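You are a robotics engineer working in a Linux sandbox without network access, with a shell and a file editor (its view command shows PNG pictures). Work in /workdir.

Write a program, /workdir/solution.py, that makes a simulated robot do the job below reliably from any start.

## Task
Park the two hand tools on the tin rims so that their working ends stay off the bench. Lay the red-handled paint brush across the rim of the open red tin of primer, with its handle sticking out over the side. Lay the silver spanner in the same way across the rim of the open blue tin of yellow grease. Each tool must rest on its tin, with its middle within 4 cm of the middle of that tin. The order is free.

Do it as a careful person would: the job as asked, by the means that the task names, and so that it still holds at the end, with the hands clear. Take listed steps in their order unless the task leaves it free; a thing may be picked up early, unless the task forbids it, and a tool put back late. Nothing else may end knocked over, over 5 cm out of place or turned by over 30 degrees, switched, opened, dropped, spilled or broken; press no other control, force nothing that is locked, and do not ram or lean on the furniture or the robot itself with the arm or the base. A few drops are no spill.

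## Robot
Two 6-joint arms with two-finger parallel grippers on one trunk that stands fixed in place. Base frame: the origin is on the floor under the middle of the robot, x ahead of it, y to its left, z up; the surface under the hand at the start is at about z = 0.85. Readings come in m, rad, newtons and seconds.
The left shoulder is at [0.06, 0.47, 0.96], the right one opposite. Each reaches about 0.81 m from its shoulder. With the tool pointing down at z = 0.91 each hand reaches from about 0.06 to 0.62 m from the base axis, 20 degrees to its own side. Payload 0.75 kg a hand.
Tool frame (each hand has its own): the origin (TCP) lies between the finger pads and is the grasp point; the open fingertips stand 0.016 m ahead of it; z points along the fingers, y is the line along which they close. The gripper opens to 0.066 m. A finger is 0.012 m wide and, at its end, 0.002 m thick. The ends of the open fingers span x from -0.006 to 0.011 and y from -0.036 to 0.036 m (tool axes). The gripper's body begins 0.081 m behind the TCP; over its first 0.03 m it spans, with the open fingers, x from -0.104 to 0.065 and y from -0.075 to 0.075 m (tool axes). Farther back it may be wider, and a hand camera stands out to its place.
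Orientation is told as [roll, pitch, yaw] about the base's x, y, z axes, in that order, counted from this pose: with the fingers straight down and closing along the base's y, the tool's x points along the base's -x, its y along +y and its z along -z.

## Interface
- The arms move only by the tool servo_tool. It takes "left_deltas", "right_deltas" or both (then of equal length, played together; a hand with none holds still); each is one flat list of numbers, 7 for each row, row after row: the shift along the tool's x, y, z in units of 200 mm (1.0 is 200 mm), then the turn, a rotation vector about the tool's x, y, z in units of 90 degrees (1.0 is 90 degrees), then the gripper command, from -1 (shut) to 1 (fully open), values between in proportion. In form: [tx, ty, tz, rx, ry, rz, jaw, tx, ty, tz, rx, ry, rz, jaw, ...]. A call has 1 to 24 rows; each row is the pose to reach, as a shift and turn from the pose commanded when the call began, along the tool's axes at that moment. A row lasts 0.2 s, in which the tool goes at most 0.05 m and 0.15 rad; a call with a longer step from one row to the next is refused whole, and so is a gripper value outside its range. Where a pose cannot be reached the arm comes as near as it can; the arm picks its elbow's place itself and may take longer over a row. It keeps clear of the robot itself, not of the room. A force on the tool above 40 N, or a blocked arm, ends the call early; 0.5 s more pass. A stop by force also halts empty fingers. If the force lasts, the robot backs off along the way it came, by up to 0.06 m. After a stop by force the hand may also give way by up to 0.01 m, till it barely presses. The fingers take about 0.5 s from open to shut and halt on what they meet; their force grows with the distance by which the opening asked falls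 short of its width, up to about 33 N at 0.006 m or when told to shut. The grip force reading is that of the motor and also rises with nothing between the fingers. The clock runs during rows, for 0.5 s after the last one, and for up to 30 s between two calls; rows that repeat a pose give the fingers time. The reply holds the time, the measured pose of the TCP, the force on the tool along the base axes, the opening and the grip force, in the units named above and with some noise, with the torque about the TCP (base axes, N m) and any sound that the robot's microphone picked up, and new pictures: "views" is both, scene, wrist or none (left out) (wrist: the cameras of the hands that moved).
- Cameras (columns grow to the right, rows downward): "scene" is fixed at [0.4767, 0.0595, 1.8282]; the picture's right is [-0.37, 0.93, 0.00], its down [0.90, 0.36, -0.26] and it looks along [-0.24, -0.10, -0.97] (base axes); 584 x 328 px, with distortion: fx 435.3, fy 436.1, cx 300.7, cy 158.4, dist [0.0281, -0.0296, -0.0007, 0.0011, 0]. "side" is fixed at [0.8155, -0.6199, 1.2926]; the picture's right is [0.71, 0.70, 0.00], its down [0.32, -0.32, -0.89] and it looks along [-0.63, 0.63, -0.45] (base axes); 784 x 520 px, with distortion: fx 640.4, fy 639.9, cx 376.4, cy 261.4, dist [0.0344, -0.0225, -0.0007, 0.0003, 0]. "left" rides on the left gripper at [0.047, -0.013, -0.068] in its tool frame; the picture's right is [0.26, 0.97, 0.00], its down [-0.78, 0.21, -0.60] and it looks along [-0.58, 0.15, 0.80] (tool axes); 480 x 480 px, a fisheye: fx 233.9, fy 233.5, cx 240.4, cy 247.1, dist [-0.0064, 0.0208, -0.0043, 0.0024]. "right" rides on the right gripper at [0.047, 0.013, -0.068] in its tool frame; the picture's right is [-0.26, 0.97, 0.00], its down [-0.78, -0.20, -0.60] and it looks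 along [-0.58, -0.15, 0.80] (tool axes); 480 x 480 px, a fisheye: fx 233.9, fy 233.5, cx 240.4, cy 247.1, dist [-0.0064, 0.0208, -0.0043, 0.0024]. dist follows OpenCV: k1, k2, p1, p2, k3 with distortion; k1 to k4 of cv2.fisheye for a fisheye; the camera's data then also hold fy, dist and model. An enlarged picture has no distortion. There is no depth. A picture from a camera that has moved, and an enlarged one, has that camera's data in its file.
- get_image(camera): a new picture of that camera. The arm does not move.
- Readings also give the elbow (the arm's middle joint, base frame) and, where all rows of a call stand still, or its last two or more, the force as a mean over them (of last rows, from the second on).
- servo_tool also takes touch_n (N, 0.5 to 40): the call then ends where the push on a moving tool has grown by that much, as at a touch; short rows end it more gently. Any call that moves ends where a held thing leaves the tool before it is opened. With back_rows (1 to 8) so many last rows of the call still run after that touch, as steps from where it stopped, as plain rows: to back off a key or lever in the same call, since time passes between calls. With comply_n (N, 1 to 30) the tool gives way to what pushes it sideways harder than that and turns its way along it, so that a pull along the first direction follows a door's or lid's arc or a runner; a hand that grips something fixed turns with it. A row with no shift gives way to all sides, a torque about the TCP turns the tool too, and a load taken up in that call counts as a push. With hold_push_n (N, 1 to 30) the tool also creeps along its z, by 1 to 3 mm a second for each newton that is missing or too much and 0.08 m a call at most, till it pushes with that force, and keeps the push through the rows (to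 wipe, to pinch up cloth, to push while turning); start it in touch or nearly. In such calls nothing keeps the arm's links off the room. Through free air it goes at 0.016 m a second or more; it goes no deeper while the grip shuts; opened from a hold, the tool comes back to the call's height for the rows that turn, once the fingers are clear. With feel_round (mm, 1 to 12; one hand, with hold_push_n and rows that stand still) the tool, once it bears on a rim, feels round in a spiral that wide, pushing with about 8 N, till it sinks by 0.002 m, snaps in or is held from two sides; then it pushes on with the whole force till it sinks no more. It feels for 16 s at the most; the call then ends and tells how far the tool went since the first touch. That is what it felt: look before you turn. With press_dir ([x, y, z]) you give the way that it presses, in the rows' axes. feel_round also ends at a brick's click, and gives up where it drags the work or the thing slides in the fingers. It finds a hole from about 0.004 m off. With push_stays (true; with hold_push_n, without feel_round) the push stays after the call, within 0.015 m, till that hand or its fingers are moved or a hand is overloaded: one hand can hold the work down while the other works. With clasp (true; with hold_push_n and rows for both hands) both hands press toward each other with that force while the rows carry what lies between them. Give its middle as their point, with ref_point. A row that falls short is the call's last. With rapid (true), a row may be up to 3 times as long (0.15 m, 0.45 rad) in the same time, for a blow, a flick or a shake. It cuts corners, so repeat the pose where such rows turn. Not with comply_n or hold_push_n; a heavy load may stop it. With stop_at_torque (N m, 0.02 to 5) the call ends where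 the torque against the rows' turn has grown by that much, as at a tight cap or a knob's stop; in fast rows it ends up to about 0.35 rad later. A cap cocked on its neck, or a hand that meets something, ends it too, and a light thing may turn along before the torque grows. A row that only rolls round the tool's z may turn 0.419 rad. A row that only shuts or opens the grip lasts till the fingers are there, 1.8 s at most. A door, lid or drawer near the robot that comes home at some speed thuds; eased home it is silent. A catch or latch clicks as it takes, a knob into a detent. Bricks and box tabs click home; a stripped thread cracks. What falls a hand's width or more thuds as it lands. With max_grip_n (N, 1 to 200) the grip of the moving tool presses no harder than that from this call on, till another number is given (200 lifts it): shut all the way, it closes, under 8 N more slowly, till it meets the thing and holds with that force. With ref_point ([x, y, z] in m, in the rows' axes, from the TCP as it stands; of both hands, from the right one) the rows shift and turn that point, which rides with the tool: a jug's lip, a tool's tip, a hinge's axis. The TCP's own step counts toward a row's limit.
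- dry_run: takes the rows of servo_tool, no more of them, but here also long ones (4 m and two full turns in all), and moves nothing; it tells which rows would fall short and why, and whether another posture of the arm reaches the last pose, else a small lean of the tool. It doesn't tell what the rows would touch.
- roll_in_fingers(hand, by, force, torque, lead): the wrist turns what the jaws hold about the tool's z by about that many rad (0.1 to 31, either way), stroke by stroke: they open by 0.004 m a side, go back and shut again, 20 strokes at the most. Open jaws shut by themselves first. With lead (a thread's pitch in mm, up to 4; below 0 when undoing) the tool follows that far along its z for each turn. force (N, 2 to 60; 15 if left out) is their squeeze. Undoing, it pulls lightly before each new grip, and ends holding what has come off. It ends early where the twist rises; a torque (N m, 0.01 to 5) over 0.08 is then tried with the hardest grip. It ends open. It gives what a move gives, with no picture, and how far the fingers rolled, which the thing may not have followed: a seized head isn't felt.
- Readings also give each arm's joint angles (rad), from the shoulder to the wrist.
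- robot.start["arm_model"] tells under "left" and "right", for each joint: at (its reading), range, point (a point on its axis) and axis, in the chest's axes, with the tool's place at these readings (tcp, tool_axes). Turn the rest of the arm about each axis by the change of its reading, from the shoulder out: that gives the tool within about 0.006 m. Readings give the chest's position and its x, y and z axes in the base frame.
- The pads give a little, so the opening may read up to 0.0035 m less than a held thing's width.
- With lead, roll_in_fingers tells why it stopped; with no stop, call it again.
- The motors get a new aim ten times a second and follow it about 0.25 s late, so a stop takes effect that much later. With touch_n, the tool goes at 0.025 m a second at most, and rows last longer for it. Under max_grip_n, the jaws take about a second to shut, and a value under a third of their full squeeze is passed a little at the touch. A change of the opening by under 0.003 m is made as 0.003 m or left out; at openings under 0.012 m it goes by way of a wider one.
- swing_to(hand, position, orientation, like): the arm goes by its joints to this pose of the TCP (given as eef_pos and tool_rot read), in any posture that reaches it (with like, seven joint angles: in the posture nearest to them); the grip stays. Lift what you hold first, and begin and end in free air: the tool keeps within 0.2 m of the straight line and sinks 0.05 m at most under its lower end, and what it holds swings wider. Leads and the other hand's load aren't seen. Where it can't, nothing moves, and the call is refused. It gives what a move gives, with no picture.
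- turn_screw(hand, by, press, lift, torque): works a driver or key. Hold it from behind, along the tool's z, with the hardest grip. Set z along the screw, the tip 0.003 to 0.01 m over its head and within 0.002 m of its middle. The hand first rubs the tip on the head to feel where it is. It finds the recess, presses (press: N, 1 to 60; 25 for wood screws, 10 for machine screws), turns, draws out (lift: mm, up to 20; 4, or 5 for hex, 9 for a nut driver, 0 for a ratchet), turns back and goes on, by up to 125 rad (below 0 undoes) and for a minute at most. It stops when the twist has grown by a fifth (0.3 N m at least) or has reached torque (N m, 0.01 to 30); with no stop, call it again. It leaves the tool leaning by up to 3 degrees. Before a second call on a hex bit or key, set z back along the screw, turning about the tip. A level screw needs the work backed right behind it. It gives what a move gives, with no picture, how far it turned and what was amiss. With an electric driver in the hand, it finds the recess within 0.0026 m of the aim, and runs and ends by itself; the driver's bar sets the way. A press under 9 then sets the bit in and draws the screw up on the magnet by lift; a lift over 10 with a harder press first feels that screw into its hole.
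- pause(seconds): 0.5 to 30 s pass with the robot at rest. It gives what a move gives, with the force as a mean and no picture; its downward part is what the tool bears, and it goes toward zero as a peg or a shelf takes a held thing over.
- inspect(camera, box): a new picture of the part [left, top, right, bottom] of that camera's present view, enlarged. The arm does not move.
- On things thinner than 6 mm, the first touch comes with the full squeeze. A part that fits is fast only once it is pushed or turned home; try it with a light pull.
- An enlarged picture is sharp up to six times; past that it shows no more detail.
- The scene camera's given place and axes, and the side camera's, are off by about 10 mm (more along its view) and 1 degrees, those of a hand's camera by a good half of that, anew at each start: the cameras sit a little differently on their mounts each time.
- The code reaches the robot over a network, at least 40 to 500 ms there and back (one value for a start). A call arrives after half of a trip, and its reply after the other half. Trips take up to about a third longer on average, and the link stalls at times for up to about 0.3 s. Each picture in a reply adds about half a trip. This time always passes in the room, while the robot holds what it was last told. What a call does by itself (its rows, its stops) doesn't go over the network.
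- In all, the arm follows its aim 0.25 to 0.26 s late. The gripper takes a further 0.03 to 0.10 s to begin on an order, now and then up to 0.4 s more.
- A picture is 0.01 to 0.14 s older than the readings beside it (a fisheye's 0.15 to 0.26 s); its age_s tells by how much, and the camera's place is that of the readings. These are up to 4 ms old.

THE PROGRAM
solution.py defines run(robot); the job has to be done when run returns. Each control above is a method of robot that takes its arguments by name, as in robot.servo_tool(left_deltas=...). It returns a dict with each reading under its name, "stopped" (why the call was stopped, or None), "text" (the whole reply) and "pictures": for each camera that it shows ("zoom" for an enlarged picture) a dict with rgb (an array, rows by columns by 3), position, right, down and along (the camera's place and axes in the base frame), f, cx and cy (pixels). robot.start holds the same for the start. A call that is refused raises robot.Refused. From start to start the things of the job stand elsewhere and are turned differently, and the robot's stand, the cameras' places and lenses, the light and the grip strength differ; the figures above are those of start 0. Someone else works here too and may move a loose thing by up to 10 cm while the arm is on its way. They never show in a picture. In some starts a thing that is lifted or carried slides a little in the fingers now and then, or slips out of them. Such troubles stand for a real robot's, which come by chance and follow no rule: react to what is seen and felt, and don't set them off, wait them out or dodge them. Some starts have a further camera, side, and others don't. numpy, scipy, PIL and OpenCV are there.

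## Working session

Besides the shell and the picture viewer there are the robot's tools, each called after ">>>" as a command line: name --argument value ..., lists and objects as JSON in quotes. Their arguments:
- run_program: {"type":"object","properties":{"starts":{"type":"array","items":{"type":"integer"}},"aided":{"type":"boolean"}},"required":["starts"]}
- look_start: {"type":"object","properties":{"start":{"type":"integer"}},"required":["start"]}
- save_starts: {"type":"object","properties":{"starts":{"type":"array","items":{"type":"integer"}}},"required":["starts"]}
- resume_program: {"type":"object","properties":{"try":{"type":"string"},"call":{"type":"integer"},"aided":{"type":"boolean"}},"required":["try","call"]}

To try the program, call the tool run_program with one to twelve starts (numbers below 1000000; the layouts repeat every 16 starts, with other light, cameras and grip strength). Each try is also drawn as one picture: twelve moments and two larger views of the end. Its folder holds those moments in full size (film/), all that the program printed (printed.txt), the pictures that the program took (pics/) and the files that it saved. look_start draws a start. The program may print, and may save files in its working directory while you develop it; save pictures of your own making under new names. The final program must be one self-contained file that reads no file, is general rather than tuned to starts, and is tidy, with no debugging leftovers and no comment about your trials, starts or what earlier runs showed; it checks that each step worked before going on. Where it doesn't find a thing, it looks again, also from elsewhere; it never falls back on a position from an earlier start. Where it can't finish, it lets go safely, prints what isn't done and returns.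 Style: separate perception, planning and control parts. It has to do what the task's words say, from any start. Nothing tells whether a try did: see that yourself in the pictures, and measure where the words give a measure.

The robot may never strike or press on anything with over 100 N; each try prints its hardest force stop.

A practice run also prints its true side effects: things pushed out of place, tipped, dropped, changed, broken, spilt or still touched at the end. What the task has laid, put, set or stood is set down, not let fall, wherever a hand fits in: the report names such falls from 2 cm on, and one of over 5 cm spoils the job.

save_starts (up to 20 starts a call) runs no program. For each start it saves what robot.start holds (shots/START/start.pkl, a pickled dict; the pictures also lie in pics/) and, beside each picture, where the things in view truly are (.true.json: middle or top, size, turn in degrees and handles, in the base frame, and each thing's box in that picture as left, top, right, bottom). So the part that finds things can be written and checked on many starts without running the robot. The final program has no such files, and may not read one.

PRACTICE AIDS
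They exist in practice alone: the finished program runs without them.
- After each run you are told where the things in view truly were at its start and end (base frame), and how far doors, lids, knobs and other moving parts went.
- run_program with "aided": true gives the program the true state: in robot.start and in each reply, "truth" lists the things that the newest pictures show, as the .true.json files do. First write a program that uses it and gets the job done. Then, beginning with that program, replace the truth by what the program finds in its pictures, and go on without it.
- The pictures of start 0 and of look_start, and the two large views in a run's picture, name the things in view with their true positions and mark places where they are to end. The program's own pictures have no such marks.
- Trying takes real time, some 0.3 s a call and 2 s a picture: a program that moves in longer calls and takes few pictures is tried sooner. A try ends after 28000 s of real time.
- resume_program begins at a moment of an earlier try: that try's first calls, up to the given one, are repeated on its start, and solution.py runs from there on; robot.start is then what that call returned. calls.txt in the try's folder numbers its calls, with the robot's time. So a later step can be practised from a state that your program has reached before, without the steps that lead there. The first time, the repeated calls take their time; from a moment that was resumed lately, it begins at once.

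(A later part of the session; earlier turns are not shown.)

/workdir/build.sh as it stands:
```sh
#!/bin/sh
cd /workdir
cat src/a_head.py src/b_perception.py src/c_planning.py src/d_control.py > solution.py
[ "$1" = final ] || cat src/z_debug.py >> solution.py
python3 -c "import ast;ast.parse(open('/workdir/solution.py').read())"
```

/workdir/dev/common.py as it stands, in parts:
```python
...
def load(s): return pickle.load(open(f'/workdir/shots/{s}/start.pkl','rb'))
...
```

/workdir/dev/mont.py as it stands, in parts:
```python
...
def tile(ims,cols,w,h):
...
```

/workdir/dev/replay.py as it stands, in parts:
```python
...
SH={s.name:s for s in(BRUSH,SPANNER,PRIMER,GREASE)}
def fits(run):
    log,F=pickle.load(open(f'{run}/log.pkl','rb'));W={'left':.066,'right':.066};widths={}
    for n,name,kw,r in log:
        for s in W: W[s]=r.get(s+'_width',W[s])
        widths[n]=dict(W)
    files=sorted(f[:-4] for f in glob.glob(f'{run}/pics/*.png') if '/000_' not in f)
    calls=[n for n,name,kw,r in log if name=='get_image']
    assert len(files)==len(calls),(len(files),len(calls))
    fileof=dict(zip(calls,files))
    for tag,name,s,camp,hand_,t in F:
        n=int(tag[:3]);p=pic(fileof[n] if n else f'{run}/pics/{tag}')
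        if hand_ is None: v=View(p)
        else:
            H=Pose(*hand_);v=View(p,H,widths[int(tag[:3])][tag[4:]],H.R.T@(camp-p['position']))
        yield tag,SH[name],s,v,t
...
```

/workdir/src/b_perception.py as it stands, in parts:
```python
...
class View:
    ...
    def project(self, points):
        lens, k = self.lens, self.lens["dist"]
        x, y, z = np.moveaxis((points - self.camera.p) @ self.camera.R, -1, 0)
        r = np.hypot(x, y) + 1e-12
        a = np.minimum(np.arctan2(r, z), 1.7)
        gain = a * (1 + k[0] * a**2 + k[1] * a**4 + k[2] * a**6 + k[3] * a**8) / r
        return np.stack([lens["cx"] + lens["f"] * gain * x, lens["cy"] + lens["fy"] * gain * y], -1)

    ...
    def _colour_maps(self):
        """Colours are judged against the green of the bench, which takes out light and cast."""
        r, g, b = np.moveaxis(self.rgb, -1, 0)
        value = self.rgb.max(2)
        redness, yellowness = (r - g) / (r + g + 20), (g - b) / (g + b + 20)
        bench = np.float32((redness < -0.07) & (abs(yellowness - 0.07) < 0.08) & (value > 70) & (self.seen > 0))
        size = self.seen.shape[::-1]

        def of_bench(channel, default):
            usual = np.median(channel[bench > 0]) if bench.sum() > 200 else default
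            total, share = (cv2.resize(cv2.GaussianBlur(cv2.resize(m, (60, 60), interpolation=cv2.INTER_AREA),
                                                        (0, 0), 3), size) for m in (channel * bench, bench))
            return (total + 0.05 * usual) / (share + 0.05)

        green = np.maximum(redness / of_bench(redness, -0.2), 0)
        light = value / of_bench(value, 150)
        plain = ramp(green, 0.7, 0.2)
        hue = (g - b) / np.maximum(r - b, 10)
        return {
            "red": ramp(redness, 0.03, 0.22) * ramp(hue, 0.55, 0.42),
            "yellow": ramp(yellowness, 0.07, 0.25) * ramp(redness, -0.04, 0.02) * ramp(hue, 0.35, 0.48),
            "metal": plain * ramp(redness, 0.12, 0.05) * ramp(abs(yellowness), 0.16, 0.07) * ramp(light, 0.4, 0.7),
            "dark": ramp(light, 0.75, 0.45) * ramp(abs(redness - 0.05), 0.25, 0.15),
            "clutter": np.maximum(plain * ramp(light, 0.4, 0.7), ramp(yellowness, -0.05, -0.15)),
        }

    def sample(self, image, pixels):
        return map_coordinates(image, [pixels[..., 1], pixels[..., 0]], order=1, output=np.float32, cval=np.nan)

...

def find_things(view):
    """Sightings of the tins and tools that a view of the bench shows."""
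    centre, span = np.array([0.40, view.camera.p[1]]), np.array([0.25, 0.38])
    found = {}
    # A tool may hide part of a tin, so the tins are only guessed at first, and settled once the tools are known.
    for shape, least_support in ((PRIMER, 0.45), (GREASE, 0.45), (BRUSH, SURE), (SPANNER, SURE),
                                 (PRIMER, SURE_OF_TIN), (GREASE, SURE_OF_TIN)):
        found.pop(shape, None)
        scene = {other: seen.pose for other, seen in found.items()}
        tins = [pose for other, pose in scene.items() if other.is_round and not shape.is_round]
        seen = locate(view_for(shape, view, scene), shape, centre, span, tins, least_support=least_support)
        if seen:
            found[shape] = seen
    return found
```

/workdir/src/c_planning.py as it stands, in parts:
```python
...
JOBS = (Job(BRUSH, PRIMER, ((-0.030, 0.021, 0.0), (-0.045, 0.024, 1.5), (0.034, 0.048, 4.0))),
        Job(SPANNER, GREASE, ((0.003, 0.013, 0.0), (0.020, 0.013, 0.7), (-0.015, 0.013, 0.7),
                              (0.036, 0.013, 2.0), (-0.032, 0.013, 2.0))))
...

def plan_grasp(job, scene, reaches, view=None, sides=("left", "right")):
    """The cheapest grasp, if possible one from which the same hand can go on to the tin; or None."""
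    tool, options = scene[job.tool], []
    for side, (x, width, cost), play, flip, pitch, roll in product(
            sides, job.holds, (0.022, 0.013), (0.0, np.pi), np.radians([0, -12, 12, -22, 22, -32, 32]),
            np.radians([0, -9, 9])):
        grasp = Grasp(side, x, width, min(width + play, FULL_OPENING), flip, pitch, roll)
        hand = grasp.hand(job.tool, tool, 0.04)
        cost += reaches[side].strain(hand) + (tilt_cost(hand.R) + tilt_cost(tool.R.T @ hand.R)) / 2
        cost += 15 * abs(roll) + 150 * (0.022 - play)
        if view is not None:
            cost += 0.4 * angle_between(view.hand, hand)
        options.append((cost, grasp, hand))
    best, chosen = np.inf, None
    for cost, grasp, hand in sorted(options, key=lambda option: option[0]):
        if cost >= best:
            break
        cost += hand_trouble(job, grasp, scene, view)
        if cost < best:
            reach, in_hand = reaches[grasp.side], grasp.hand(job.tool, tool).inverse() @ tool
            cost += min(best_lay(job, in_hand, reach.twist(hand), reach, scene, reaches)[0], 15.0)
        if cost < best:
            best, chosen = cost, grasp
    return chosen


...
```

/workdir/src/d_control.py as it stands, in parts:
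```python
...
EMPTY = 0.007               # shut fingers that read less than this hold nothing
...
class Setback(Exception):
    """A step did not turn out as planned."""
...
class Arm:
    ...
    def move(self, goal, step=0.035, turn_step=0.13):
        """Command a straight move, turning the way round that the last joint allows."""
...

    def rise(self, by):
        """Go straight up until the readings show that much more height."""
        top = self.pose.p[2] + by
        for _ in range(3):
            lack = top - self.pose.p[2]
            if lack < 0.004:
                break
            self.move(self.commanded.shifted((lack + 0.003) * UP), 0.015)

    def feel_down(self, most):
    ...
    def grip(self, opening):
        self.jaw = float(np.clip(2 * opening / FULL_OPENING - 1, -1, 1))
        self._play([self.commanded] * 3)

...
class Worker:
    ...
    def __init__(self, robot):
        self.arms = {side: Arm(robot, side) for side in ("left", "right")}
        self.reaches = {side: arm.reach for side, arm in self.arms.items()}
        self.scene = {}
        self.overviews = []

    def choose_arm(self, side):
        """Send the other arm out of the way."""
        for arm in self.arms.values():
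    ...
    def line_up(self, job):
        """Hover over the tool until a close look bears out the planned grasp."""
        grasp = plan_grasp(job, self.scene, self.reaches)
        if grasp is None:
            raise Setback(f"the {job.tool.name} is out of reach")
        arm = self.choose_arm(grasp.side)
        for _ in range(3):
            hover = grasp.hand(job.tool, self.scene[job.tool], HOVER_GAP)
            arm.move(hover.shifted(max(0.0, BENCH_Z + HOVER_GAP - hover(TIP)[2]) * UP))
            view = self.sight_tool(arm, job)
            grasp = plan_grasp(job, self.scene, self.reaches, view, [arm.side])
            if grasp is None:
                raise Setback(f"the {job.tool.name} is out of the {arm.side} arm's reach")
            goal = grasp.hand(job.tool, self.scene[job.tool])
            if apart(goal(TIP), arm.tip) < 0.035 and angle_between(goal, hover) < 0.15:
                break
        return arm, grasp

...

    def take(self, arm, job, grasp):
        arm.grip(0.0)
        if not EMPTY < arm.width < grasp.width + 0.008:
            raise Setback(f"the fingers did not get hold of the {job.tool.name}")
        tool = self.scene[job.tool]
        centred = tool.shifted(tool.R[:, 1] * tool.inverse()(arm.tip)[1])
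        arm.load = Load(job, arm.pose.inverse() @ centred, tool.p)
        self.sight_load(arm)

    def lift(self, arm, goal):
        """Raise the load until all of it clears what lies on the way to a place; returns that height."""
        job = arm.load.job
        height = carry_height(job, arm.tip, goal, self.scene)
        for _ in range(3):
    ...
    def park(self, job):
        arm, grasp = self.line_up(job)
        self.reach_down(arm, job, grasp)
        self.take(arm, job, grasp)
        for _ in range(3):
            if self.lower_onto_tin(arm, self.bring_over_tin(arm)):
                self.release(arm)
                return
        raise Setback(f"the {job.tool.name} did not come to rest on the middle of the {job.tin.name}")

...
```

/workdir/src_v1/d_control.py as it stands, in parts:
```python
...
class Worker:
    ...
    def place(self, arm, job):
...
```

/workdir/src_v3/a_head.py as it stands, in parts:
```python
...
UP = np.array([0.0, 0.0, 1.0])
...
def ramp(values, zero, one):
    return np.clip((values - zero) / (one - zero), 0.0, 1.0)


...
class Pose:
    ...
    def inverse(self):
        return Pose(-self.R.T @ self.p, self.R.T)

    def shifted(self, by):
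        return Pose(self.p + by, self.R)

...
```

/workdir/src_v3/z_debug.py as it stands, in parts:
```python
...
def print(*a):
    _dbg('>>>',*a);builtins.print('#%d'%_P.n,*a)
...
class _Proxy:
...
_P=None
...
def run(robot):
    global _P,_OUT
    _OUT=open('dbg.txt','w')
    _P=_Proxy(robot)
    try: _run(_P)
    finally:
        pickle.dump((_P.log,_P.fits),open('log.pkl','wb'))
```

```bash
cd /workdir && grep -n "" runs/016_start332/dbg.txt | cut -c1-185 | grep -v "loc \|ase tin" | sed -n '14,125p' | awk '!/ n2 cmd/ || /F \[.* (1[0-9]|2[0-9])\]/'
```

```text
26:    calibrate_mount None 0.7s
27:   007_left fol mer tin: none | true [322 266 870] y-81 t0 
29:   007_left fol t brush: p [264  61 862] h89 sl-1.4 s0.88 v0.88 tip@[-33.1   3.6 117.8] rel2 | true [272  78 858] y91 t0 
30:    plan_grasp left x-30 open43 flip180 pitch0 roll0 0.0s
31:-- reach_down
32: #8 t25 l n3 cmd [258.2  28.2 986.7] [-92   0   0] lag [-0.   1.7  1.7] F [-3  9  0] w43.0 g0  
33: #9 t26 l n3 cmd [263.4  29.5 940.5] [-91   0   0] lag [ 0.4 -1.3  7.5] F [ 2 -6  6] w43.0 g0  
35:   010_left fol t brush: p [265  63 860] h89 sl-2.1 s0.98 v0.81 tip@[-36.6   0.6  78.2] rel2 | true [272  78 858] y91 t0 
36: #11 t28 l n3 cmd [265.3  33.1 902.2] [-91   0   0] lag [ 1.3 -1.5  8. ] F [ 1 -5  7] w43.0 g0  
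37:   012_left fol t brush: p [266  64 859] h89 sl-2.8 s1.00 v0.67 tip@[-34.   -0.7  42.1] rel2 | true [272  78 858] y91 t0 
39:   014_left fol t brush: p [266  65 859] h89 sl-2.7 s0.99 v0.61 tip@[-32.1  -0.   26.8] rel2 | true [272  78 858] y91 t0 
40: #15 t32 l n3 cmd [266.1  35.7 872. ] [-91   0   0] lag [ 0.8 -2.5  7.1] F [ 2 -4  6] w43.0 g0  
41:-- feel_down
48: #22 t40 l n2 cmd [266.1  35.7 858. ] [-91   0   0] lag [ 1.5 -2.1  9.5] F [ 0 -5 12] w43.2 g0  
49: #23 t42 l n2 cmd [266.1  35.7 856. ] [-91   0   0] lag [ 1.6 -2.1 11.5] F [-3  4 12] w43.3 g0  
51:   025_left fol t brush: p [267  66 859] h89 sl-2.6 s0.96 v0.57 tip@[-29.6   0.9  -0.3] rel3 | true [272  78 858] y91 t0 
52:-- take
53: #26 t45 l n3 cmd [266.1  35.7 864.9] [-91   0   0] lag [1.1 0.1 2.6] F [-5  9  0] w21.5 g26  
54:   027_left fol t brush: p [267  66 859] h89 sl-2.6 s0.92 v0.47 tip@[-29.7  -0.1  -0.2] rel3 | true [272  78 858] y90 t0 
55:-- bring_over_tin
56: #28 t48 l n7 cmd [266.1  35.7 940.2] [-91   0   0] lag [ -0.1   2.  -25.5] F [  5 -12   4] w0.0 g21 stopped in row 6 (left hand): the held thing left the tool; the commanded pose is
57:>>> Setback: the paint brush slipped out of the fingers.
58: #29 t50 l n6 cmd [266.   37.7 979. ] [-91   2   0] lag [ -0.5   1.1 -15.5] F [-1  2 -9] w0.0 g20  
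59: #30 t51 l n3 cmd [266.   37.7 994.4] [-91   2   0] lag [ -0.1   0.7 -14.6] F [ -1   3 -10] w0.0 g21  
60: #31 t53 l n3 cmd [266.   37.7 994.4] [-91   2   0] lag [ -0.7   0.4 -11. ] F [ 1 -4 -5] w66.0 g0  
61:-- survey
62: #32 t56 l n12 cmd [ 240.  240. 1190.] [-17 -23 -17] lag [ 0.7 -0.8  2.5] F [  5 -10  10] w66.0 g0  
63: #33 t58 r n7 cmd [ 240. -240. 1190.] [ 17 -23  17] lag [-4.3 -5.5 -5.2] F [-2 -4 -9] w66.0 g0  
64:    calibrate_mount [-11.8   4.3   9.5] 0.6s
71:    calibrate_mount [-11.6   0.1   9.5] 0.6s
78:-- check
79:-- -> False
80:-- line_up
81:    plan_grasp left x-30 open43 flip180 pitch0 roll0 0.0s
82: #36 t71 r n7 cmd [ 300. -420. 1120.] [0 0 0] lag [-1.4 -5.   1.9] F [0 1 4] w66.0 g0  
83: #37 t74 l n12 cmd [256.7  32.1 985.5] [-92   0   0] lag [0.8 2.5 2.7] F [-8 20 -5] w66.0 g0  
85:   038_left fol mer tin: none | true [322 266 870] y-81 t0 
86:   038_left fol t brush: p [262  66 863] h88 sl-1.2 s0.91 v0.87 tip@[-33.8   2.3 117.2] rel1 | true [270  83 858] y90 t0 
87:    plan_grasp left x-30 open43 flip180 pitch0 roll0 0.0s
88:-- reach_down
89: #39 t76 l n3 cmd [256.7  32.1 985.5] [-92   0   0] lag [1.5 1.2 3. ] F [-8 20 -7] w43.0 g0  
90: #40 t78 l n3 cmd [260.9  34.6 941.1] [-92   0   0] lag [-1.9 -1.3  9. ] F [ 2 -5  7] w43.0 g0  
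91:   041_left fol mer tin: none | true [322 266 870] y-81 t0 
92:   041_left fol t brush: p [263  67 860] h89 sl-2.0 s0.99 v0.81 tip@[-36.8   2.4  80.7] rel1 | true [270  83 858] y90 t0 
93: #42 t80 l n4 cmd [265.1  38.4 900.2] [-91   0   0] lag [-2.  -1.6  8.9] F [ 1 -5  7] w43.0 g0  
94:   043_left fol t brush: p [264  69 859] h89 sl-2.7 s0.99 v0.68 tip@[-33.7   0.3  40.9] rel2 | true [270  83 858] y90 t0 
96:   045_left fol t brush: p [264  70 859] h89 sl-2.7 s0.99 v0.61 tip@[-30.9  -1.7  26.1] rel2 | true [270  83 858] y90 t0 
97: #46 t83 l n3 cmd [264.9  39.5 872. ] [-91   0   0] lag [ 1.2 -0.5  8.6] F [ 2 -3  6] w43.0 g0  
98:-- feel_down
106: #54 t93 l n2 cmd [264.9  39.5 856. ] [-91   0   0] lag [ 1.4 -1.2 10.4] F [ 3 -5 10] w42.9 g0  
107: #55 t94 l n2 cmd [264.9  39.5 854. ] [-91   0   0] lag [ 1.6 -1.2 12.3] F [ 2 -5 14] w42.6 g0  
109:   057_left fol t brush: p [265  71 859] h89 sl-2.5 s0.95 v0.57 tip@[-31.5  -0.8  -1.4] rel2 | true [270  83 858] y90 t0 
110:-- take
111: #58 t102 l n3 cmd [264.9  39.5 862.5] [-91   0   0] lag [-1.7 -0.7  4. ] F [-3  1  4] w35.6 g26  
112:>>> Setback: the fingers did not get hold of the paint brush.
113: #59 t104 l n3 cmd [264.9  39.5 862.5] [-91   0   0] lag [-1.3 -1.   4. ] F [0 0 3] w45.6 g0  
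114: #60 t106 l n9 cmd [264.9  39.5 975. ] [-91   0   0] lag [ -1.2   1.  -14.8] F [ -2   3 -10] w45.6 g0  
115: #61 t108 l n3 cmd [264.9  39.5 993.8] [-91   0   0] lag [ -1.3   1.6 -14. ] F [-2  2 -9] w45.6 g0  
116: #62 t109 l n3 cmd [264.9  39.5 993.8] [-91   0   0] lag [ -0.8   1.2 -10.1] F [ 0 -1 -5] w65.7 g0  
117:-- survey
118: #63 t112 l n12 cmd [ 240.  240. 1190.] [-17 -23 -17] lag [-0.3 -0.1  0.2] F [ 2 -5  0] w65.7 g0  
119: #64 t114 r n7 cmd [ 240. -240. 1190.] [ 17 -23  17] lag [-4.2 -3.3 -6.4] F [-1 -3 -8] w66.0 g0  
132:-- check
133:-- -> False
134:-- line_up
135:    plan_grasp left x-30 open43 flip180 pitch0 roll0 0.0s
136: #67 t125 r n7 cmd [ 300. -420. 1120.] [0 0 0] lag [-5.1 -1.4  3.5] F [0 1 3] w66.0 g0  
137: #68 t128 l n12 cmd [256.2  32.4 985.8] [-92   0   0] lag [-0.   1.   2.9] F [-7 19 -8] w65.7 g0  
139:   069_left fol mer tin: none | true [322 266 870] y-81 t0 
140:   069_left fol t brush: p [262  66 862] h88 sl-1.1 s0.91 v0.87 tip@[-34.9   3.5 117.9] rel1 | true [270  83 858] y90 t0 
141:    plan_grasp left x-30 open43 flip180 pitch0 roll0 0.0s
142:-- reach_down
143: #70 t130 l n3 cmd [256.2  32.4 985.8] [-92   0   0] lag [0.2 0.3 3. ] F [-6 12 -3] w42.6 g0  
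144: #71 t132 l n3 cmd [261.1  34.5 940.4] [-92   0   0] lag [-0.1 -1.9  7.4] F [ 1 -5  8] w42.6 g0  
145:   072_left fol t brush: p [263  67 860] h89 sl-2.0 s0.98 v0.81 tip@[-37.5   1.1  78.5] rel1 | true [270  83 858] y90 t0 
146: #73 t134 l n3 cmd [263.4  39.  901.8] [-91   0   0] lag [-1.3 -1.9  9.2] F [ 2 -4  7] w42.6 g0  
147:   074_left fol t brush: p [264  69 859] h89 sl-2.6 s0.99 v0.68 tip@[-33.5   1.   42.8] rel2 | true [270  83 858] y90 t0 
149:   076_left fol t brush: p [264  70 859] h89 sl-2.6 s1.00 v0.61 tip@[-32.   -0.5  26.3] rel2 | true [270  83 858] y90 t0 
150: #77 t137 l n3 cmd [265.3  40.9 871.6] [-91   0   0] lag [-0.7 -2.4  9.5] F [ 2 -4  7] w42.6 g0  
151:-- feel_down
159: #85 t147 l n2 cmd [265.3  40.9 855.6] [-91   0   0] lag [ 0.9 -2.2 10.9] F [ 1 -2 12] w42.4 g0  
160: #86 t148 l n2 cmd [265.3  40.9 853.6] [-91   0   0] lag [ 1.1 -2.2 12.8] F [ 3 -9 17] w42.1 g0  
162:   088_left fol t brush: p [265  71 859] h89 sl-2.5 s0.96 v0.56 tip@[-31.6  -0.9  -1.4] rel2 | true [270  83 858] y90 t0 
163:-- take
164: #89 t156 l n3 cmd [265.3  40.9 862.8] [-91   0   0] lag [-2.9 -1.7  3.5] F [-4  1  4] w34.1 g26  
165:>>> Setback: the fingers did not get hold of the paint brush.
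```

```bash
cd /workdir && python3 dev/replay.py 3 016_start332:25,45,57; grep -A1 -n "^-- take" runs/016_start332/dbg.txt | grep "#" | cut -c1-130; grep -B1 "^-- take" runs/016_start332/dbg.txt | grep -o "tip@.*" | cut -c1-70
```

```text
53- #26 t45 l n3 cmd [266.1  35.7 864.9] [-91   0   0] lag [1.1 0.1 2.6] F [-5  9  0] w21.5 g26  
111- #58 t102 l n3 cmd [264.9  39.5 862.5] [-91   0   0] lag [-1.7 -0.7  4. ] F [-3  1  4] w35.6 g26  
164- #89 t156 l n3 cmd [265.3  40.9 862.8] [-91   0   0] lag [-2.9 -1.7  3.5] F [-4  1  4] w34.1 g26  
218- #120 t210 l n3 cmd [264.7  41.3 862.3] [-91   0   0] lag [-0.8 -1.5  4.2] F [-4  2  3] w36.9 g26  
271- #151 t263 l n3 cmd [264.8  41.3 861.4] [-91   0   0] lag [-1.8 -1.7  5. ] F [-2  0  6] w35.0 g26  
325- #182 t317 l n3 cmd [264.4  41.  862.7] [-91   0   0] lag [-2.9 -0.9  3.8] F [-3  0  4] w32.2 g26  
379- #213 t370 l n3 cmd [263.8  40.3 862.3] [-91   0   0] lag [-1.1 -1.8  4.1] F [-3  2  3] w35.0 g26  
432- #243 t424 l n3 cmd [265.   41.  863.5] [-91   0   0] lag [-2.6 -1.2  3.1] F [-5  5  1] w33.7 g26  
466- #267 t458 r n3 cmd [ 279.1 -218.   864.9] [92  0  0] lag [0.5 1.  1.7] F [4 4 1] w13.4 g26  
558- #324 t542 l n3 cmd [264.7  40.6 862.9] [-91   0   0] lag [-2.7 -1.9  3.6] F [ 0 -4  6] w32.9 g26  
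613- #355 t597 l n3 cmd [264.6  39.9 862.5] [-91   0   0] lag [-1.1 -1.8  4. ] F [-4  2  3] w36.1 g26  
667- #385 t650 l n3 cmd [265.   41.3 863.6] [-91   0   0] lag [-2.5 -2.1  2.7] F [-2 -3  4] w34.5 g26  
720- #415 t704 l n3 cmd [264.3  40.2 862.6] [-91   0   0] lag [-5.8 -2.   3.9] F [-6  2  7] w25.6 g25  
777- #448 t757 l n3 cmd [256.6  29.8 863.3] [-93   0   0] lag [-0.8 -1.5  3.3] F [-5  9  0] w21.6 g26  
832- #479 t807 l n3 cmd [272.7  34.9 863.9] [-83   0   0] lag [ 0.4 -0.5  3.6] F [-8 18  0] w21.6 g26  
tip@[-29.6   0.9  -0.3] rel3 | true [272  78 858] y91 t0 
tip@[-31.5  -0.8  -1.4] rel2 | true [270  83 858] y90 t0 
tip@[-31.6  -0.9  -1.4] rel2 | true [270  83 858] y90 t0 
tip@[-31.   -0.5  -1.4] rel2 | true [270  83 858] y90 t0 
tip@[-30.9  -0.9  -1.4] rel2 | true [270  83 858] y90 t0 
tip@[-30.4   0.4  -1.3] rel2 | true [270  83 858] y90 t0 
tip@[-31.9   0.5  -1.6] rel2 | true [270  83 858] y90 t0 
tip@[-31.1  -0.3  -1.5] rel2 | true [270  83 858] y90 t0 
tip@[ 3.2 -1.4  0.3] rel-1 | true [ 281 -213  854] y-89 t0 
tip@[-31.7  -0.3  -1.4] rel2 | true [270  83 858] y90 t0 
tip@[-32.3  -0.3  -1.4] rel2 | true [270  83 858] y90 t0 
tip@[-31.2  -0.2  -1.4] rel2 | true [270  83 858] y90 t0 
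tip@[-32.1  -0.2  -1.5] rel2 | true [270  83 858] y90 t0 
tip@[-30.5   0.1  -1.5] rel2 | true [264  70 858] y88 t0 
tip@[-29.7  -2.2  -0.4] rel2 | true [270  75 858] y98 t0 
```

View /workdir/dev/v.png

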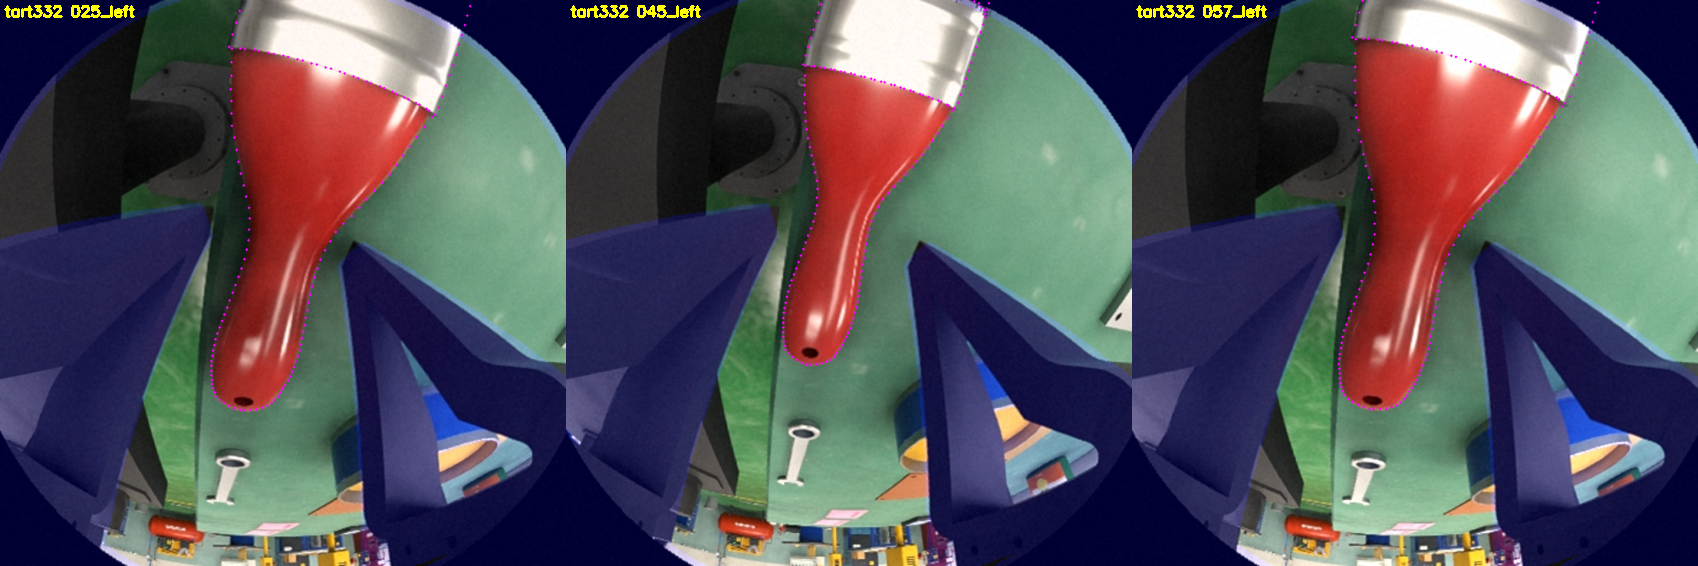

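```bash
cd /workdir && cat > dev/t_gap.py <<'EOF'
import glob,re,numpy as np,sys
G={'brush':[],'spanner':[]}
for d in sorted(glob.glob('/workdir/runs/0*')):
    if not int(sys.argv[1])<=int(d.split('/')[-1][:3]) or d.endswith('016_start332'): continue
    try: L=open(d+'/dbg.txt').read().split('\n')
    except Exception: continue
    for i,l in enumerate(L):
        if l=='-- take' and 'tip@' in L[i-1]:
            g=float(re.search(r'tip@\[([^\]]*)\]',L[i-1]).group(1).split()[2])
            w=next(float(re.search(r' w([\d.]+) ',m).group(1)) for m in L[i+1:] if re.search(r' g[23]\d ',m))
            G['brush' if 'brush' in L[i-1] else 'spanner'].append((g,w,d[-8:].strip('_start')))
for k,v in G.items():
    print(k,len(v),'gaps',' '.join('%.1f'%g for g,w,d in sorted(v)));print('  widths',sorted(set(round(w*2)/2 for g,w,d in v)))
EOF
python3 dev/t_gap.py 13
```

```text
brush 43 gaps -4.8 -1.6 -1.5 -1.5 -1.4 -1.3 -1.2 -1.1 -1.0 -0.9 -0.8 -0.7 -0.6 -0.5 -0.5 -0.5 -0.5 -0.4 -0.4 -0.4 -0.4 -0.2 -0.2 -0.2 -0.2 -0.2 -0.1 -0.0 0.0 -0.0 0.2 0.3 0.4 0.5 0.6 0.7 0.7 0.8 0.8 1.0 1.3 1.5 2.2
  widths [21.0, 21.5, 22.0, 22.5, 23.0, 24.0, 24.5, 50.0]
spanner 47 gaps -5.0 -4.6 0.1 0.2 0.4 0.6 0.8 0.8 0.8 0.9 0.9 0.9 1.0 1.0 1.0 1.2 1.4 1.5 1.6 1.6 1.6 1.7 1.8 1.8 2.0 2.1 2.1 2.2 2.2 2.3 2.6 2.7 2.8 2.8 2.8 2.8 2.8 2.9 2.9 3.3 3.4 3.5 3.5 3.5 3.7 3.9 3.9
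  widths [13.0, 13.5]
```

```bash
cd /workdir && cat > dev/sub.py <<'EOF'
def sub(p,pairs):
    s=open(p).read()
    for a,b in pairs:
        assert s.count(a)==1,(p,a,s.count(a))
        s=s.replace(a,b)
    open(p,'w').write(s)
EOF
python3 - <<'EOF'
import sys; sys.path.insert(0,'dev')
from sub import sub
sub('src/d_control.py',[("""    def rise(self, by):
        \"\"\"Go straight up until the readings show that much more height.\"\"\"
        top = self.pose.p[2] + by
        for _ in range(3):
            lack = top - self.pose.p[2]
            if lack < 0.004:
                break
            self.move(self.commanded.shifted((lack + 0.003) * UP), 0.015)
""","""    def rise(self, by, tolerance=0.004):
        \"\"\"Go straight up until the readings show that much more height.\"\"\"
        top = self.pose.p[2] + by
        for _ in range(20):
            lack = top - self.pose.p[2]
            if lack < tolerance or self.commanded.p[2] > top + 0.04:
                break
            self.move(self.commanded.shifted((lack + tolerance) * UP), 0.015)
"""),
("""    def take(self, arm, job, grasp):
        arm.grip(0.0)
        if not EMPTY < arm.width < grasp.width + 0.008:
            raise Setback(f"the fingers did not get hold of the {job.tool.name}")
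        tool = self.scene[job.tool]
""","""    def take(self, arm, job, grasp):
        \"\"\"Shut the fingers just clear of the bench, since one that is beside it would catch on its edge.\"\"\"
        tool, widest = self.scene[job.tool], grasp.width + 0.005
        too_deep = -0.75 * job.tool.rest_z - tool.inverse()(arm.tip)[2]
        for lift in (min(too_deep, 0.0025), 0.002, 0.002):
            arm.rise(lift, 0.0006)
            arm.grip(0.0)
            if arm.width < widest:
                break
            arm.grip(grasp.opening)
        if not EMPTY < arm.width < widest:
            raise Setback(f"the fingers did not get hold of the {job.tool.name}")
"""),
("""        self.overviews = []

""","""        self.overviews = []
        self.tried = {job: [] for job in JOBS}

"""),
("""        grasp = plan_grasp(job, self.scene, self.reaches)
""","""        grasp = plan_grasp(job, self.scene, self.reaches, self.tried[job])
"""),
("""plan_grasp(job, self.scene, self.reaches, view, [arm.side])""","""plan_grasp(job, self.scene, self.reaches, self.tried[job], view, [arm.side])"""),
("""        arm, grasp = self.line_up(job)
""","""        arm, grasp = self.line_up(job)
        self.tried[job].append(grasp)
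"""),
])
sub('src/c_planning.py',[("""def plan_grasp(job, scene, reaches, view=None, sides=("left", "right")):""","""def plan_grasp(job, scene, reaches, tried, view=None, sides=("left", "right")):"""),
("""        cost += 15 * abs(roll) + 150 * (0.022 - play)
""","""        cost += 15 * abs(roll) + 150 * (0.022 - play)
        cost += 0.6 * sum((failed.side, failed.x, failed.flip) == (side, x, flip) for failed in tried) ** 2
""")])
EOF
./build.sh; grep -n "take" src/z_scen.py; grep -n "plan_grasp" dev/*.py | cut -c1-120
```

```text
5:    arm,grasp=w.line_up(job);w.reach_down(arm,job,grasp);w.take(arm,job,grasp)
23:        take=w.take;offs=dict(zip(JOBS,SCEN[1:]))
24:        def take2(arm,job,grasp):
25:            take(arm,job,grasp)
28:        w.take=take2
dev/t_plan.py:7:    g=plan_grasp(job,sc,RE)
```

>>> resume_program --try "016_start332" --call 34 --aided true

```text
start 332: the program crashed; ended at 59 s after 0 calls; force stops 0; side effects: paint brush lies in primer tin, not on its rim; ring spanner lies in grease tin, not on its rim; picture: runs/017_start332/film.png
truly, at the start (base frame, m): paint brush middle [0.272, 0.078, 0.858], turned 91.0 degrees; open primer tin middle [0.322, 0.266, 0.87], turned -81.0 degrees; seventeen millimetre spanner middle [0.281, -0.213, 0.854], turned -89.0 degrees; open grease tin middle [0.392, -0.068, 0.87], turned 14.0 degrees; bare stop plate middle [0.525, 0.123, 0.854], turned -88.0 degrees; sanding block middle [0.345, 0.403, 0.865], turned -98.0 degrees; oversprayed earth plate middle [0.525, 0.403, 0.852], turned -94.0 degrees; bronze slide plate middle [0.525, -0.137, 0.854], turned -92.0 degrees; spatter shield middle [0.485, -0.32, 0.851], turned -87.0 degrees
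truly, at the end (base frame, m): paint brush middle [0.27, 0.083, 0.858], turned 90.0 degrees; open primer tin middle [0.322, 0.266, 0.87], turned -81.0 degrees; seventeen millimetre spanner middle [0.281, -0.213, 0.854], turned -89.0 degrees; open grease tin middle [0.392, -0.068, 0.87], turned 14.0 degrees; sanding block middle [0.345, 0.403, 0.865], turned -98.0 degrees; spatter shield middle [0.485, -0.32, 0.851], turned -87.0 degrees
Traceback (most recent call last):
  File "solution.py", line 1205, in run
    try: _run(_P)
         ~~~~^^^^
  File "solution.py", line 1121, in run
    worker = Worker(robot)
  File "solution.py", line 826, in __init__
    self.arms = {side: Arm(robot, side) for side in ("left", "right")}
                       ~~~^^^^^^^^^^^^^
  File "solution.py", line 711, in __init__
    picture = robot.start["pictures"][side]
              ~~~~~~~~~~~~~~~~~~~~~~~^^^^^^
KeyError: 'right'
```

```bash
cd /workdir && python3 - <<'EOF'
import sys; sys.path.insert(0,'dev')
from sub import sub
sub('src/z_debug.py',[("""    _P=_Proxy(robot)
""","""    _P=_Proxy(robot)
    _P.start=dict(robot.start);_P.start['pictures']=dict(robot.start.get('pictures',{}))
    if not all(s in _P.start['pictures'] for s in('left','right')):
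        _P.start.update({k:v for k,v in _P.pause(seconds=.5).items() if k!='pictures'})
        for s in('left','right'): _P.start['pictures'][s]=_P.get_image(camera=s)['pictures'][s]
""")])
EOF
./build.sh
```

```text
(no output)
```

>>> resume_program --try "016_start332" --call 34 --aided true

```text
start 332: the program ran to its end; ended at 419 s after 174 calls; force stops 0; side effects: paint brush lies in primer tin, not on its rim; paint brush was dropped, not set down; paint brush was let fall 82 cm into its place; picture: runs/018_start332/film.png
truly, at the start (base frame, m): paint brush middle [0.272, 0.078, 0.858], turned 91.0 degrees; open primer tin middle [0.322, 0.266, 0.87], turned -81.0 degrees; seventeen millimetre spanner middle [0.281, -0.213, 0.854], turned -89.0 degrees; open grease tin middle [0.392, -0.068, 0.87], turned 14.0 degrees; bare stop plate middle [0.525, 0.123, 0.854], turned -88.0 degrees; sanding block middle [0.345, 0.403, 0.865], turned -98.0 degrees; oversprayed earth plate middle [0.525, 0.403, 0.852], turned -94.0 degrees; bronze slide plate middle [0.525, -0.137, 0.854], turned -92.0 degrees; spatter shield middle [0.485, -0.32, 0.851], turned -87.0 degrees
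truly, at the end (base frame, m): paint brush middle [0.176, 0.105, 0.053], turned -90.0 degrees; open primer tin middle [0.322, 0.266, 0.87], turned -81.0 degrees; seventeen millimetre spanner middle [0.391, -0.064, 0.892], turned -81.0 degrees; open grease tin middle [0.392, -0.068, 0.87], turned 14.0 degrees; sanding block middle [0.345, 0.403, 0.865], turned -98.0 degrees; job card middle [0.425, -0.58, 0.851], turned -86.0 degrees; spatter shield middle [0.485, -0.32, 0.851], turned -87.0 degrees; oversprayed earth plate middle [0.525, 0.403, 0.852], turned -94.0 degrees; wire brush middle [0.345, 0.72, 0.87], turned -86.0 degrees; rusty foot plate middle [0.525, 0.663, 0.854], turned -87.0 degrees; job card middle [0.425, -0.75, 0.851], turned -93.0 degrees; bronze slide plate middle [0.525, -0.137, 0.854], turned -92.0 degrees
truly, parts that move: anti-spatter spray trigger turns from 0 (shut) to 20 (open) degrees: -0 at the start, -0 to -0 on the way, -0 at the end
#37 Setback: the paint brush slipped out of the fingers.
#56 The paint brush or the primer tin is nowhere to be seen.
#79 Setback: the spanner slipped out of the fingers.
#169 The paint brush or the primer tin is nowhere to be seen.
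#174 Not done: the paint brush is not seen resting on the primer tin.
#174 The spanner rests across the grease tin.
```

```bash
cd /workdir && grep -n "" runs/018_start332/dbg.txt | cut -c1-175 | grep -v "loc \|tin" | sed -n '12,62p'; grep "t brush" runs/018_start332/dbg.txt | grep loc | cut -c1-150 | head -5
```

```text
24: #8 t79 r n7 cmd [ 300. -420. 1120.] [0 0 0] lag [1.3 1.9 6.1] F [1 0 2] w66.0 g0  
25: #9 t82 l n12 cmd [256.1  32.7 985. ] [-93   0   0] lag [1.9 4.6 0.3] F [-8 20 -7] w66.0 g0  
26:    calibrate_mount None 0.7s
29:   010_left fol t brush: p [262  66 863] h88 sl-1.2 s0.92 v0.88 tip@[-31.    2.2 114.8] rel1 | true [270  83 858] y90 t0 
30:    plan_grasp left x-30 open43 flip180 pitch0 roll0 0.0s
31:-- reach_down
32: #11 t85 l n3 cmd [256.1  32.7 985. ] [-93   0   0] lag [1.7 4.9 0.8] F [-7 16 -5] w43.0 g0  
33: #12 t87 l n3 cmd [261.3  35.1 941.1] [-92   0   0] lag [0.5 2.5 5.6] F [ 1 -6  7] w43.0 g0  
35:   013_left fol t brush: p [263  68 861] h89 sl-1.8 s0.99 v0.82 tip@[-32.2   0.1  77.4] rel1 | true [270  83 858] y90 t0 
36: #14 t89 l n3 cmd [262.4  34.7 903.7] [-91   0   0] lag [2.2 0.7 6.2] F [ 1 -4  7] w43.0 g0  
37:   015_left fol t brush: p [264  69 859] h89 sl-2.7 s0.99 v0.67 tip@[-35.   -1.1  42.1] rel3 | true [270  83 858] y90 t0 
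38: #16 t90 l n2 cmd [261.8  37.7 888.3] [-91   0   0] lag [3.3 0.2 5.5] F [ 2 -5  7] w43.0 g0  
39:   017_left fol t brush: p [264  70 859] h89 sl-2.6 s0.98 v0.61 tip@[-32.4  -1.   26. ] rel3 | true [270  83 858] y90 t0 
40: #18 t92 l n3 cmd [261.3  38.8 874.2] [-91   0   0] lag [ 3.5 -0.1  6.5] F [ 2 -5  6] w43.0 g0  
41:-- feel_down
42: #19 t93 l n2 cmd [261.3  38.8 872.2] [-91   0   0] lag [3.4 0.2 6.3] F [ 1 -4  6] w43.0 g0  
43: #20 t95 l n2 cmd [261.3  38.8 870.2] [-91   0   0] lag [3.5 0.3 6.1] F [ 1 -3  6] w43.0 g0  
44: #21 t96 l n2 cmd [261.3  38.8 868.2] [-91   0   0] lag [3.3 0.8 5.7] F [ 1 -3  4] w43.0 g0  
45: #22 t97 l n2 cmd [261.3  38.8 866.2] [-91   0   0] lag [3.5 0.5 6.3] F [ 2 -5  6] w43.0 g0  
46: #23 t98 l n2 cmd [261.3  38.8 864.2] [-91   0   0] lag [3.4 0.5 5.7] F [ 2 -5  6] w43.0 g0  
47: #24 t99 l n2 cmd [261.3  38.8 862.2] [-91   0   0] lag [3.8 0.3 6. ] F [ 1 -4  6] w43.0 g0  
48: #25 t101 l n2 cmd [261.3  38.8 860.2] [-91   0   0] lag [3.7 0.5 6.5] F [ 1 -3  6] w43.0 g0  
49: #26 t102 l n2 cmd [261.3  38.8 858.2] [-91   0   0] lag [4.  0.4 8. ] F [ 1 -3 12] w42.8 g0  
50: #27 t103 l n2 cmd [261.3  38.8 856.2] [-91   0   0] lag [ 4.  -0.   9.9] F [ 2 -6 15] w42.5 g0  
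51: #28 t104 l n2 cmd [261.3  38.8 864.6] [-91   0   0] lag [3.6 0.2 1.6] F [-2  4  1] w43.0 g0  
52:   029_left fol t brush: p [265  71 859] h89 sl-2.6 s0.96 v0.57 tip@[-31.2  -0.   -1.3] rel2 | true [270  83 858] y90 t0 
53:-- take
54: #30 t106 l n2 cmd [261.3  38.8 867.7] [-91   0   0] lag [ 2.7  2.3 -1.4] F [-4  8 -1] w43.0 g0  
55: #31 t107 l n2 cmd [261.3  38.8 871. ] [-91   0   0] lag [ 2.2  3.2 -4.4] F [-4  8 -2] w43.0 g0  
56: #32 t108 l n2 cmd [261.3  38.8 874. ] [-91   0   0] lag [ 1.7  4.5 -7.2] F [-4 10 -5] w43.0 g0  
57: #33 t110 l n2 cmd [261.3  38.8 876.7] [-91   0   0] lag [ 1.4  5.  -9.5] F [-3  7 -6] w43.0 g0  
58: #34 t111 l n2 cmd [261.3  38.8 879.1] [-91   0   0] lag [  1.6   4.5 -10.1] F [-4  8 -6] w43.0 g0  
59: #35 t112 l n3 cmd [261.3  38.8 879.1] [-91   0   0] lag [ 1.7  4.2 -9.7] F [ 1 -1  0] w23.8 g26  
60:   036_left fol t brush: p [263  71 859] h88 sl-2.7 s0.90 v0.56 tip@[-26.6  -0.2   1.8] rel4 | true [268  83 859] y89 t0 
62: #37 t115 l n7 cmd [261.3  38.8 955.5] [-91   0   0] lag [  1.4   4.6 -17.6] F [-5 10 -3] w0.0 g21 stopped in row 7 (left hand): the held thing left the tool; the commanded
63:>>> Setback: the paint brush slipped out of the fingers.
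64: #38 t117 l n4 cmd [262.7  43.4 979.9] [-90   2  -1] lag [ -0.9   2.2 -14.5] F [-1  3 -9] w0.0 g20  
65: #39 t118 l n2 cmd [262.7  43.4 994.5] [-90   2  -1] lag [ -0.4   0.8 -13.7] F [-2  4 -9] w0.0 g21  
66: #40 t120 l n3 cmd [262.7  43.4 994.5] [-90   2  -1] lag [ -0.5   0.3 -12.4] F [ 1 -4 -5] w66.0 g0  
67:-- survey
68: #41 t123 l n12 cmd [ 240.  240. 1190.] [-17 -23 -17] lag [ 2.  -0.9 -0.5] F [  6 -10   8] w66.0 g0  
69: #42 t125 r n7 cmd [ 240. -240. 1190.] [ 17 -23  17] lag [ 0.1 -0.4 -1.3] F [ 1 -2 -7] w66.0 g0  
70:    calibrate_mount [-11.5   4.8   9.3] 0.8s
77:    calibrate_mount [-11.4   0.4   9.5] 0.8s
84: #45 t139 l n8 cmd [ 300.  400. 1100.] [ 29 -15   0] lag [-0.9 -0.9  2.1] F [1 0 5] w66.0 g0  
85: #46 t141 r n8 cmd [ 300. -400. 1100.] [-29 -15   0] lag [ 1.8  3.4 10.2] F [1 2 5] w66.0 g0  
98: #49 t152 l n9 cmd [ 340.  130. 1080.] [-29 -15   0] lag [-1.   5.9  0. ] F [-10  14  -8] w66.0 g0  
99: #50 t155 r n9 cmd [ 340. -130. 1080.] [ 29 -15   0] lag [ 0.5 -0.1  7.6] F [-10 -14  -9] w66.0 g0  
112: #53 t167 l n7 cmd [ 220.  300. 1060.] [  0 -15   0] lag [ 1.1 -2.4  0.4] F [ 7 -9  5] w66.0 g0  
113: #54 t169 r n7 cmd [ 220. -300. 1060.] [  0 -15   0] lag [5.7 4.2 3.7] F [ 6 10  5] w66.0 g0  
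127:-- check
   006_left loc t brush: p [257  64 876] h87 sl-2.0 s0.97 v1.00 | true [270  83 858] y90 t0 2.7s
   007_right loc t brush: p [258  61 862] h92 sl-0.3 s0.97 v1.00 | true [270  83 858] y90 t0 2.8s
   043_left loc t brush: none | true [176 105  53] y-90 t179 2.5s
   044_right loc t brush: none | true [176 105  53] y-90 t179 2.3s
   047_left loc t brush: none | true [176 105  53] y-90 t179 2.2s
```

```bash
cd /workdir && python3 - <<'EOF'
import sys; sys.path.insert(0,'dev')
from sub import sub
sub('src/b_perception.py',[("""            "clutter": np.maximum(""","""            "bench": ramp(green, 0.3, 0.6) * ramp(abs(yellowness - of_bench(yellowness, 0.07)), 0.10, 0.05),
            "clutter": np.maximum("""),
("""def find_things(view):
""","""def room_to_edge(view, place):
    \"\"\"How much bench there is between a place and the robot, as far as that matters.\"\"\"
    back, aside = np.meshgrid(np.arange(0, 0.081, 0.005), np.linspace(-0.12, 0.12, 25))
    points = np.stack([place[0] - back, place[1] + aside, np.full_like(back, place[2])], -1)
    bench = view.sample(view.maps["bench"], view.project(points))
    return back[0, np.nansum(bench, axis=0) >= 0.3 * np.isfinite(bench).sum(0)].max(initial=0.0)


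def find_things(view):
""")])
EOF
cat > dev/t_edge.py <<'EOF'
import sys,time,re; sys.path.insert(0,'/workdir/dev')
from replay import *
ims=[]
for run in sorted(glob.glob('/workdir/runs/01[345]_*')):
    L=open(run+'/dbg.txt').read().split('\n');want=set()
    for i,l in enumerate(L):
        if l=='-- reach_down': want.add(L[i-2].split()[0])
    out=[]
    log,F=pickle.load(open(run+'/log.pkl','rb'))
    import builtins
    for tag,sh,s,v,t in fits(run,want):
        if s and not sh.is_round:
            p=s[0]-[0,0,sh.rest_z];r=room_to_edge(v,p);out.append('%s x%.0f r%.0f'%(sh.name[-5:],p[0]*1000,r*1000))
            if r<.06 and len(ims)<12: ims+= [(run[-3:]+tag,v.lens['rgb']),('',np.uint8(np.nan_to_num(v.maps['bench'],nan=.5)[...,None].repeat(3,2)*255))]
    n=int(run[-3:]);print('L%02d'%(n%16),n,' | '.join(out),flush=True)
cv2.imwrite('/workdir/dev/v.png',tile(ims,4,340,340)[...,::-1])
EOF
sed -i 's/^def fits(run):/def fits(run,want=None):/; s/^        n=int(tag\[:3\]);p=pic/        if want is not None and tag not in want: continue\n        n=int(tag[:3]);p=pic/' dev/replay.py
python3 dev/t_edge.py | sort
```

```text
L00 208 brush x401 r80 | brush x381 r80 | anner x389 r80 | anner x379 r80
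L00 320 brush x402 r80 | anner x391 r80
L00 336 brush x404 r80 | anner x389 r80
L01 209 brush x343 r80 | anner x341 r80 | anner x339 r80 | anner x338 r80
L01 321 brush x342 r80 | anner x342 r80
L01 337 brush x343 r80 | anner x340 r80 | anner x343 r75
L02 210 brush x394 r80 | anner x372 r75
L02 322 brush x394 r80 | anner x372 r75
L02 338 brush x393 r80 | anner x372 r80
L03 211 brush x332 r70 | brush x351 r80 | anner x316 r70
L03 323 brush x333 r70 | anner x316 r70 | anner x318 r75
L03 339 brush x332 r70 | anner x317 r70 | anner x374 r80
L04 212 brush x303 r80 | anner x266 r75
L04 324 brush x303 r80 | anner x268 r75
L05 213 brush x355 r80 | brush x339 r80 | brush x331 r75 | anner x337 r80
L05 325 brush x355 r80 | anner x334 r80 | anner x389 r80 | anner x346 r80
L06 214 brush x390 r80 | anner x388 r80
L06 326 brush x390 r80 | anner x390 r80
L07 215 brush x327 r80 | anner x429 r80
L07 327 brush x327 r80 | anner x430 r80
L08 216 brush x332 r80 | anner x344 r80 | anner x297 r45
L08 328 brush x331 r80 | anner x344 r80
L09 217 brush x343 r80 | anner x351 r80
L09 329 brush x344 r80 | anner x349 r80
L10 218 brush x296 r80 | anner x255 r70
L10 330 brush x295 r80 | anner x256 r65
L11 219 brush x275 r80 | anner x238 r40
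L11 331 brush x274 r80 | anner x240 r35
L12 316 brush x265 r40 | anner x278 r65
L12 332 brush x264 r70 | brush x303 r60 | brush x385 r80 | anner x281 r75 | anner x277 r65
L13 317 brush x337 r80 | anner x368 r80
L13 333 brush x337 r80 | anner x369 r80
L14 318 brush x337 r75 | brush x360 r80 | anner x336 r80
L14 334 brush x335 r75 | anner x336 r80
L15 319 brush x355 r80 | anner x316 r80
L15 335 brush x356 r80 | anner x317 r80
```

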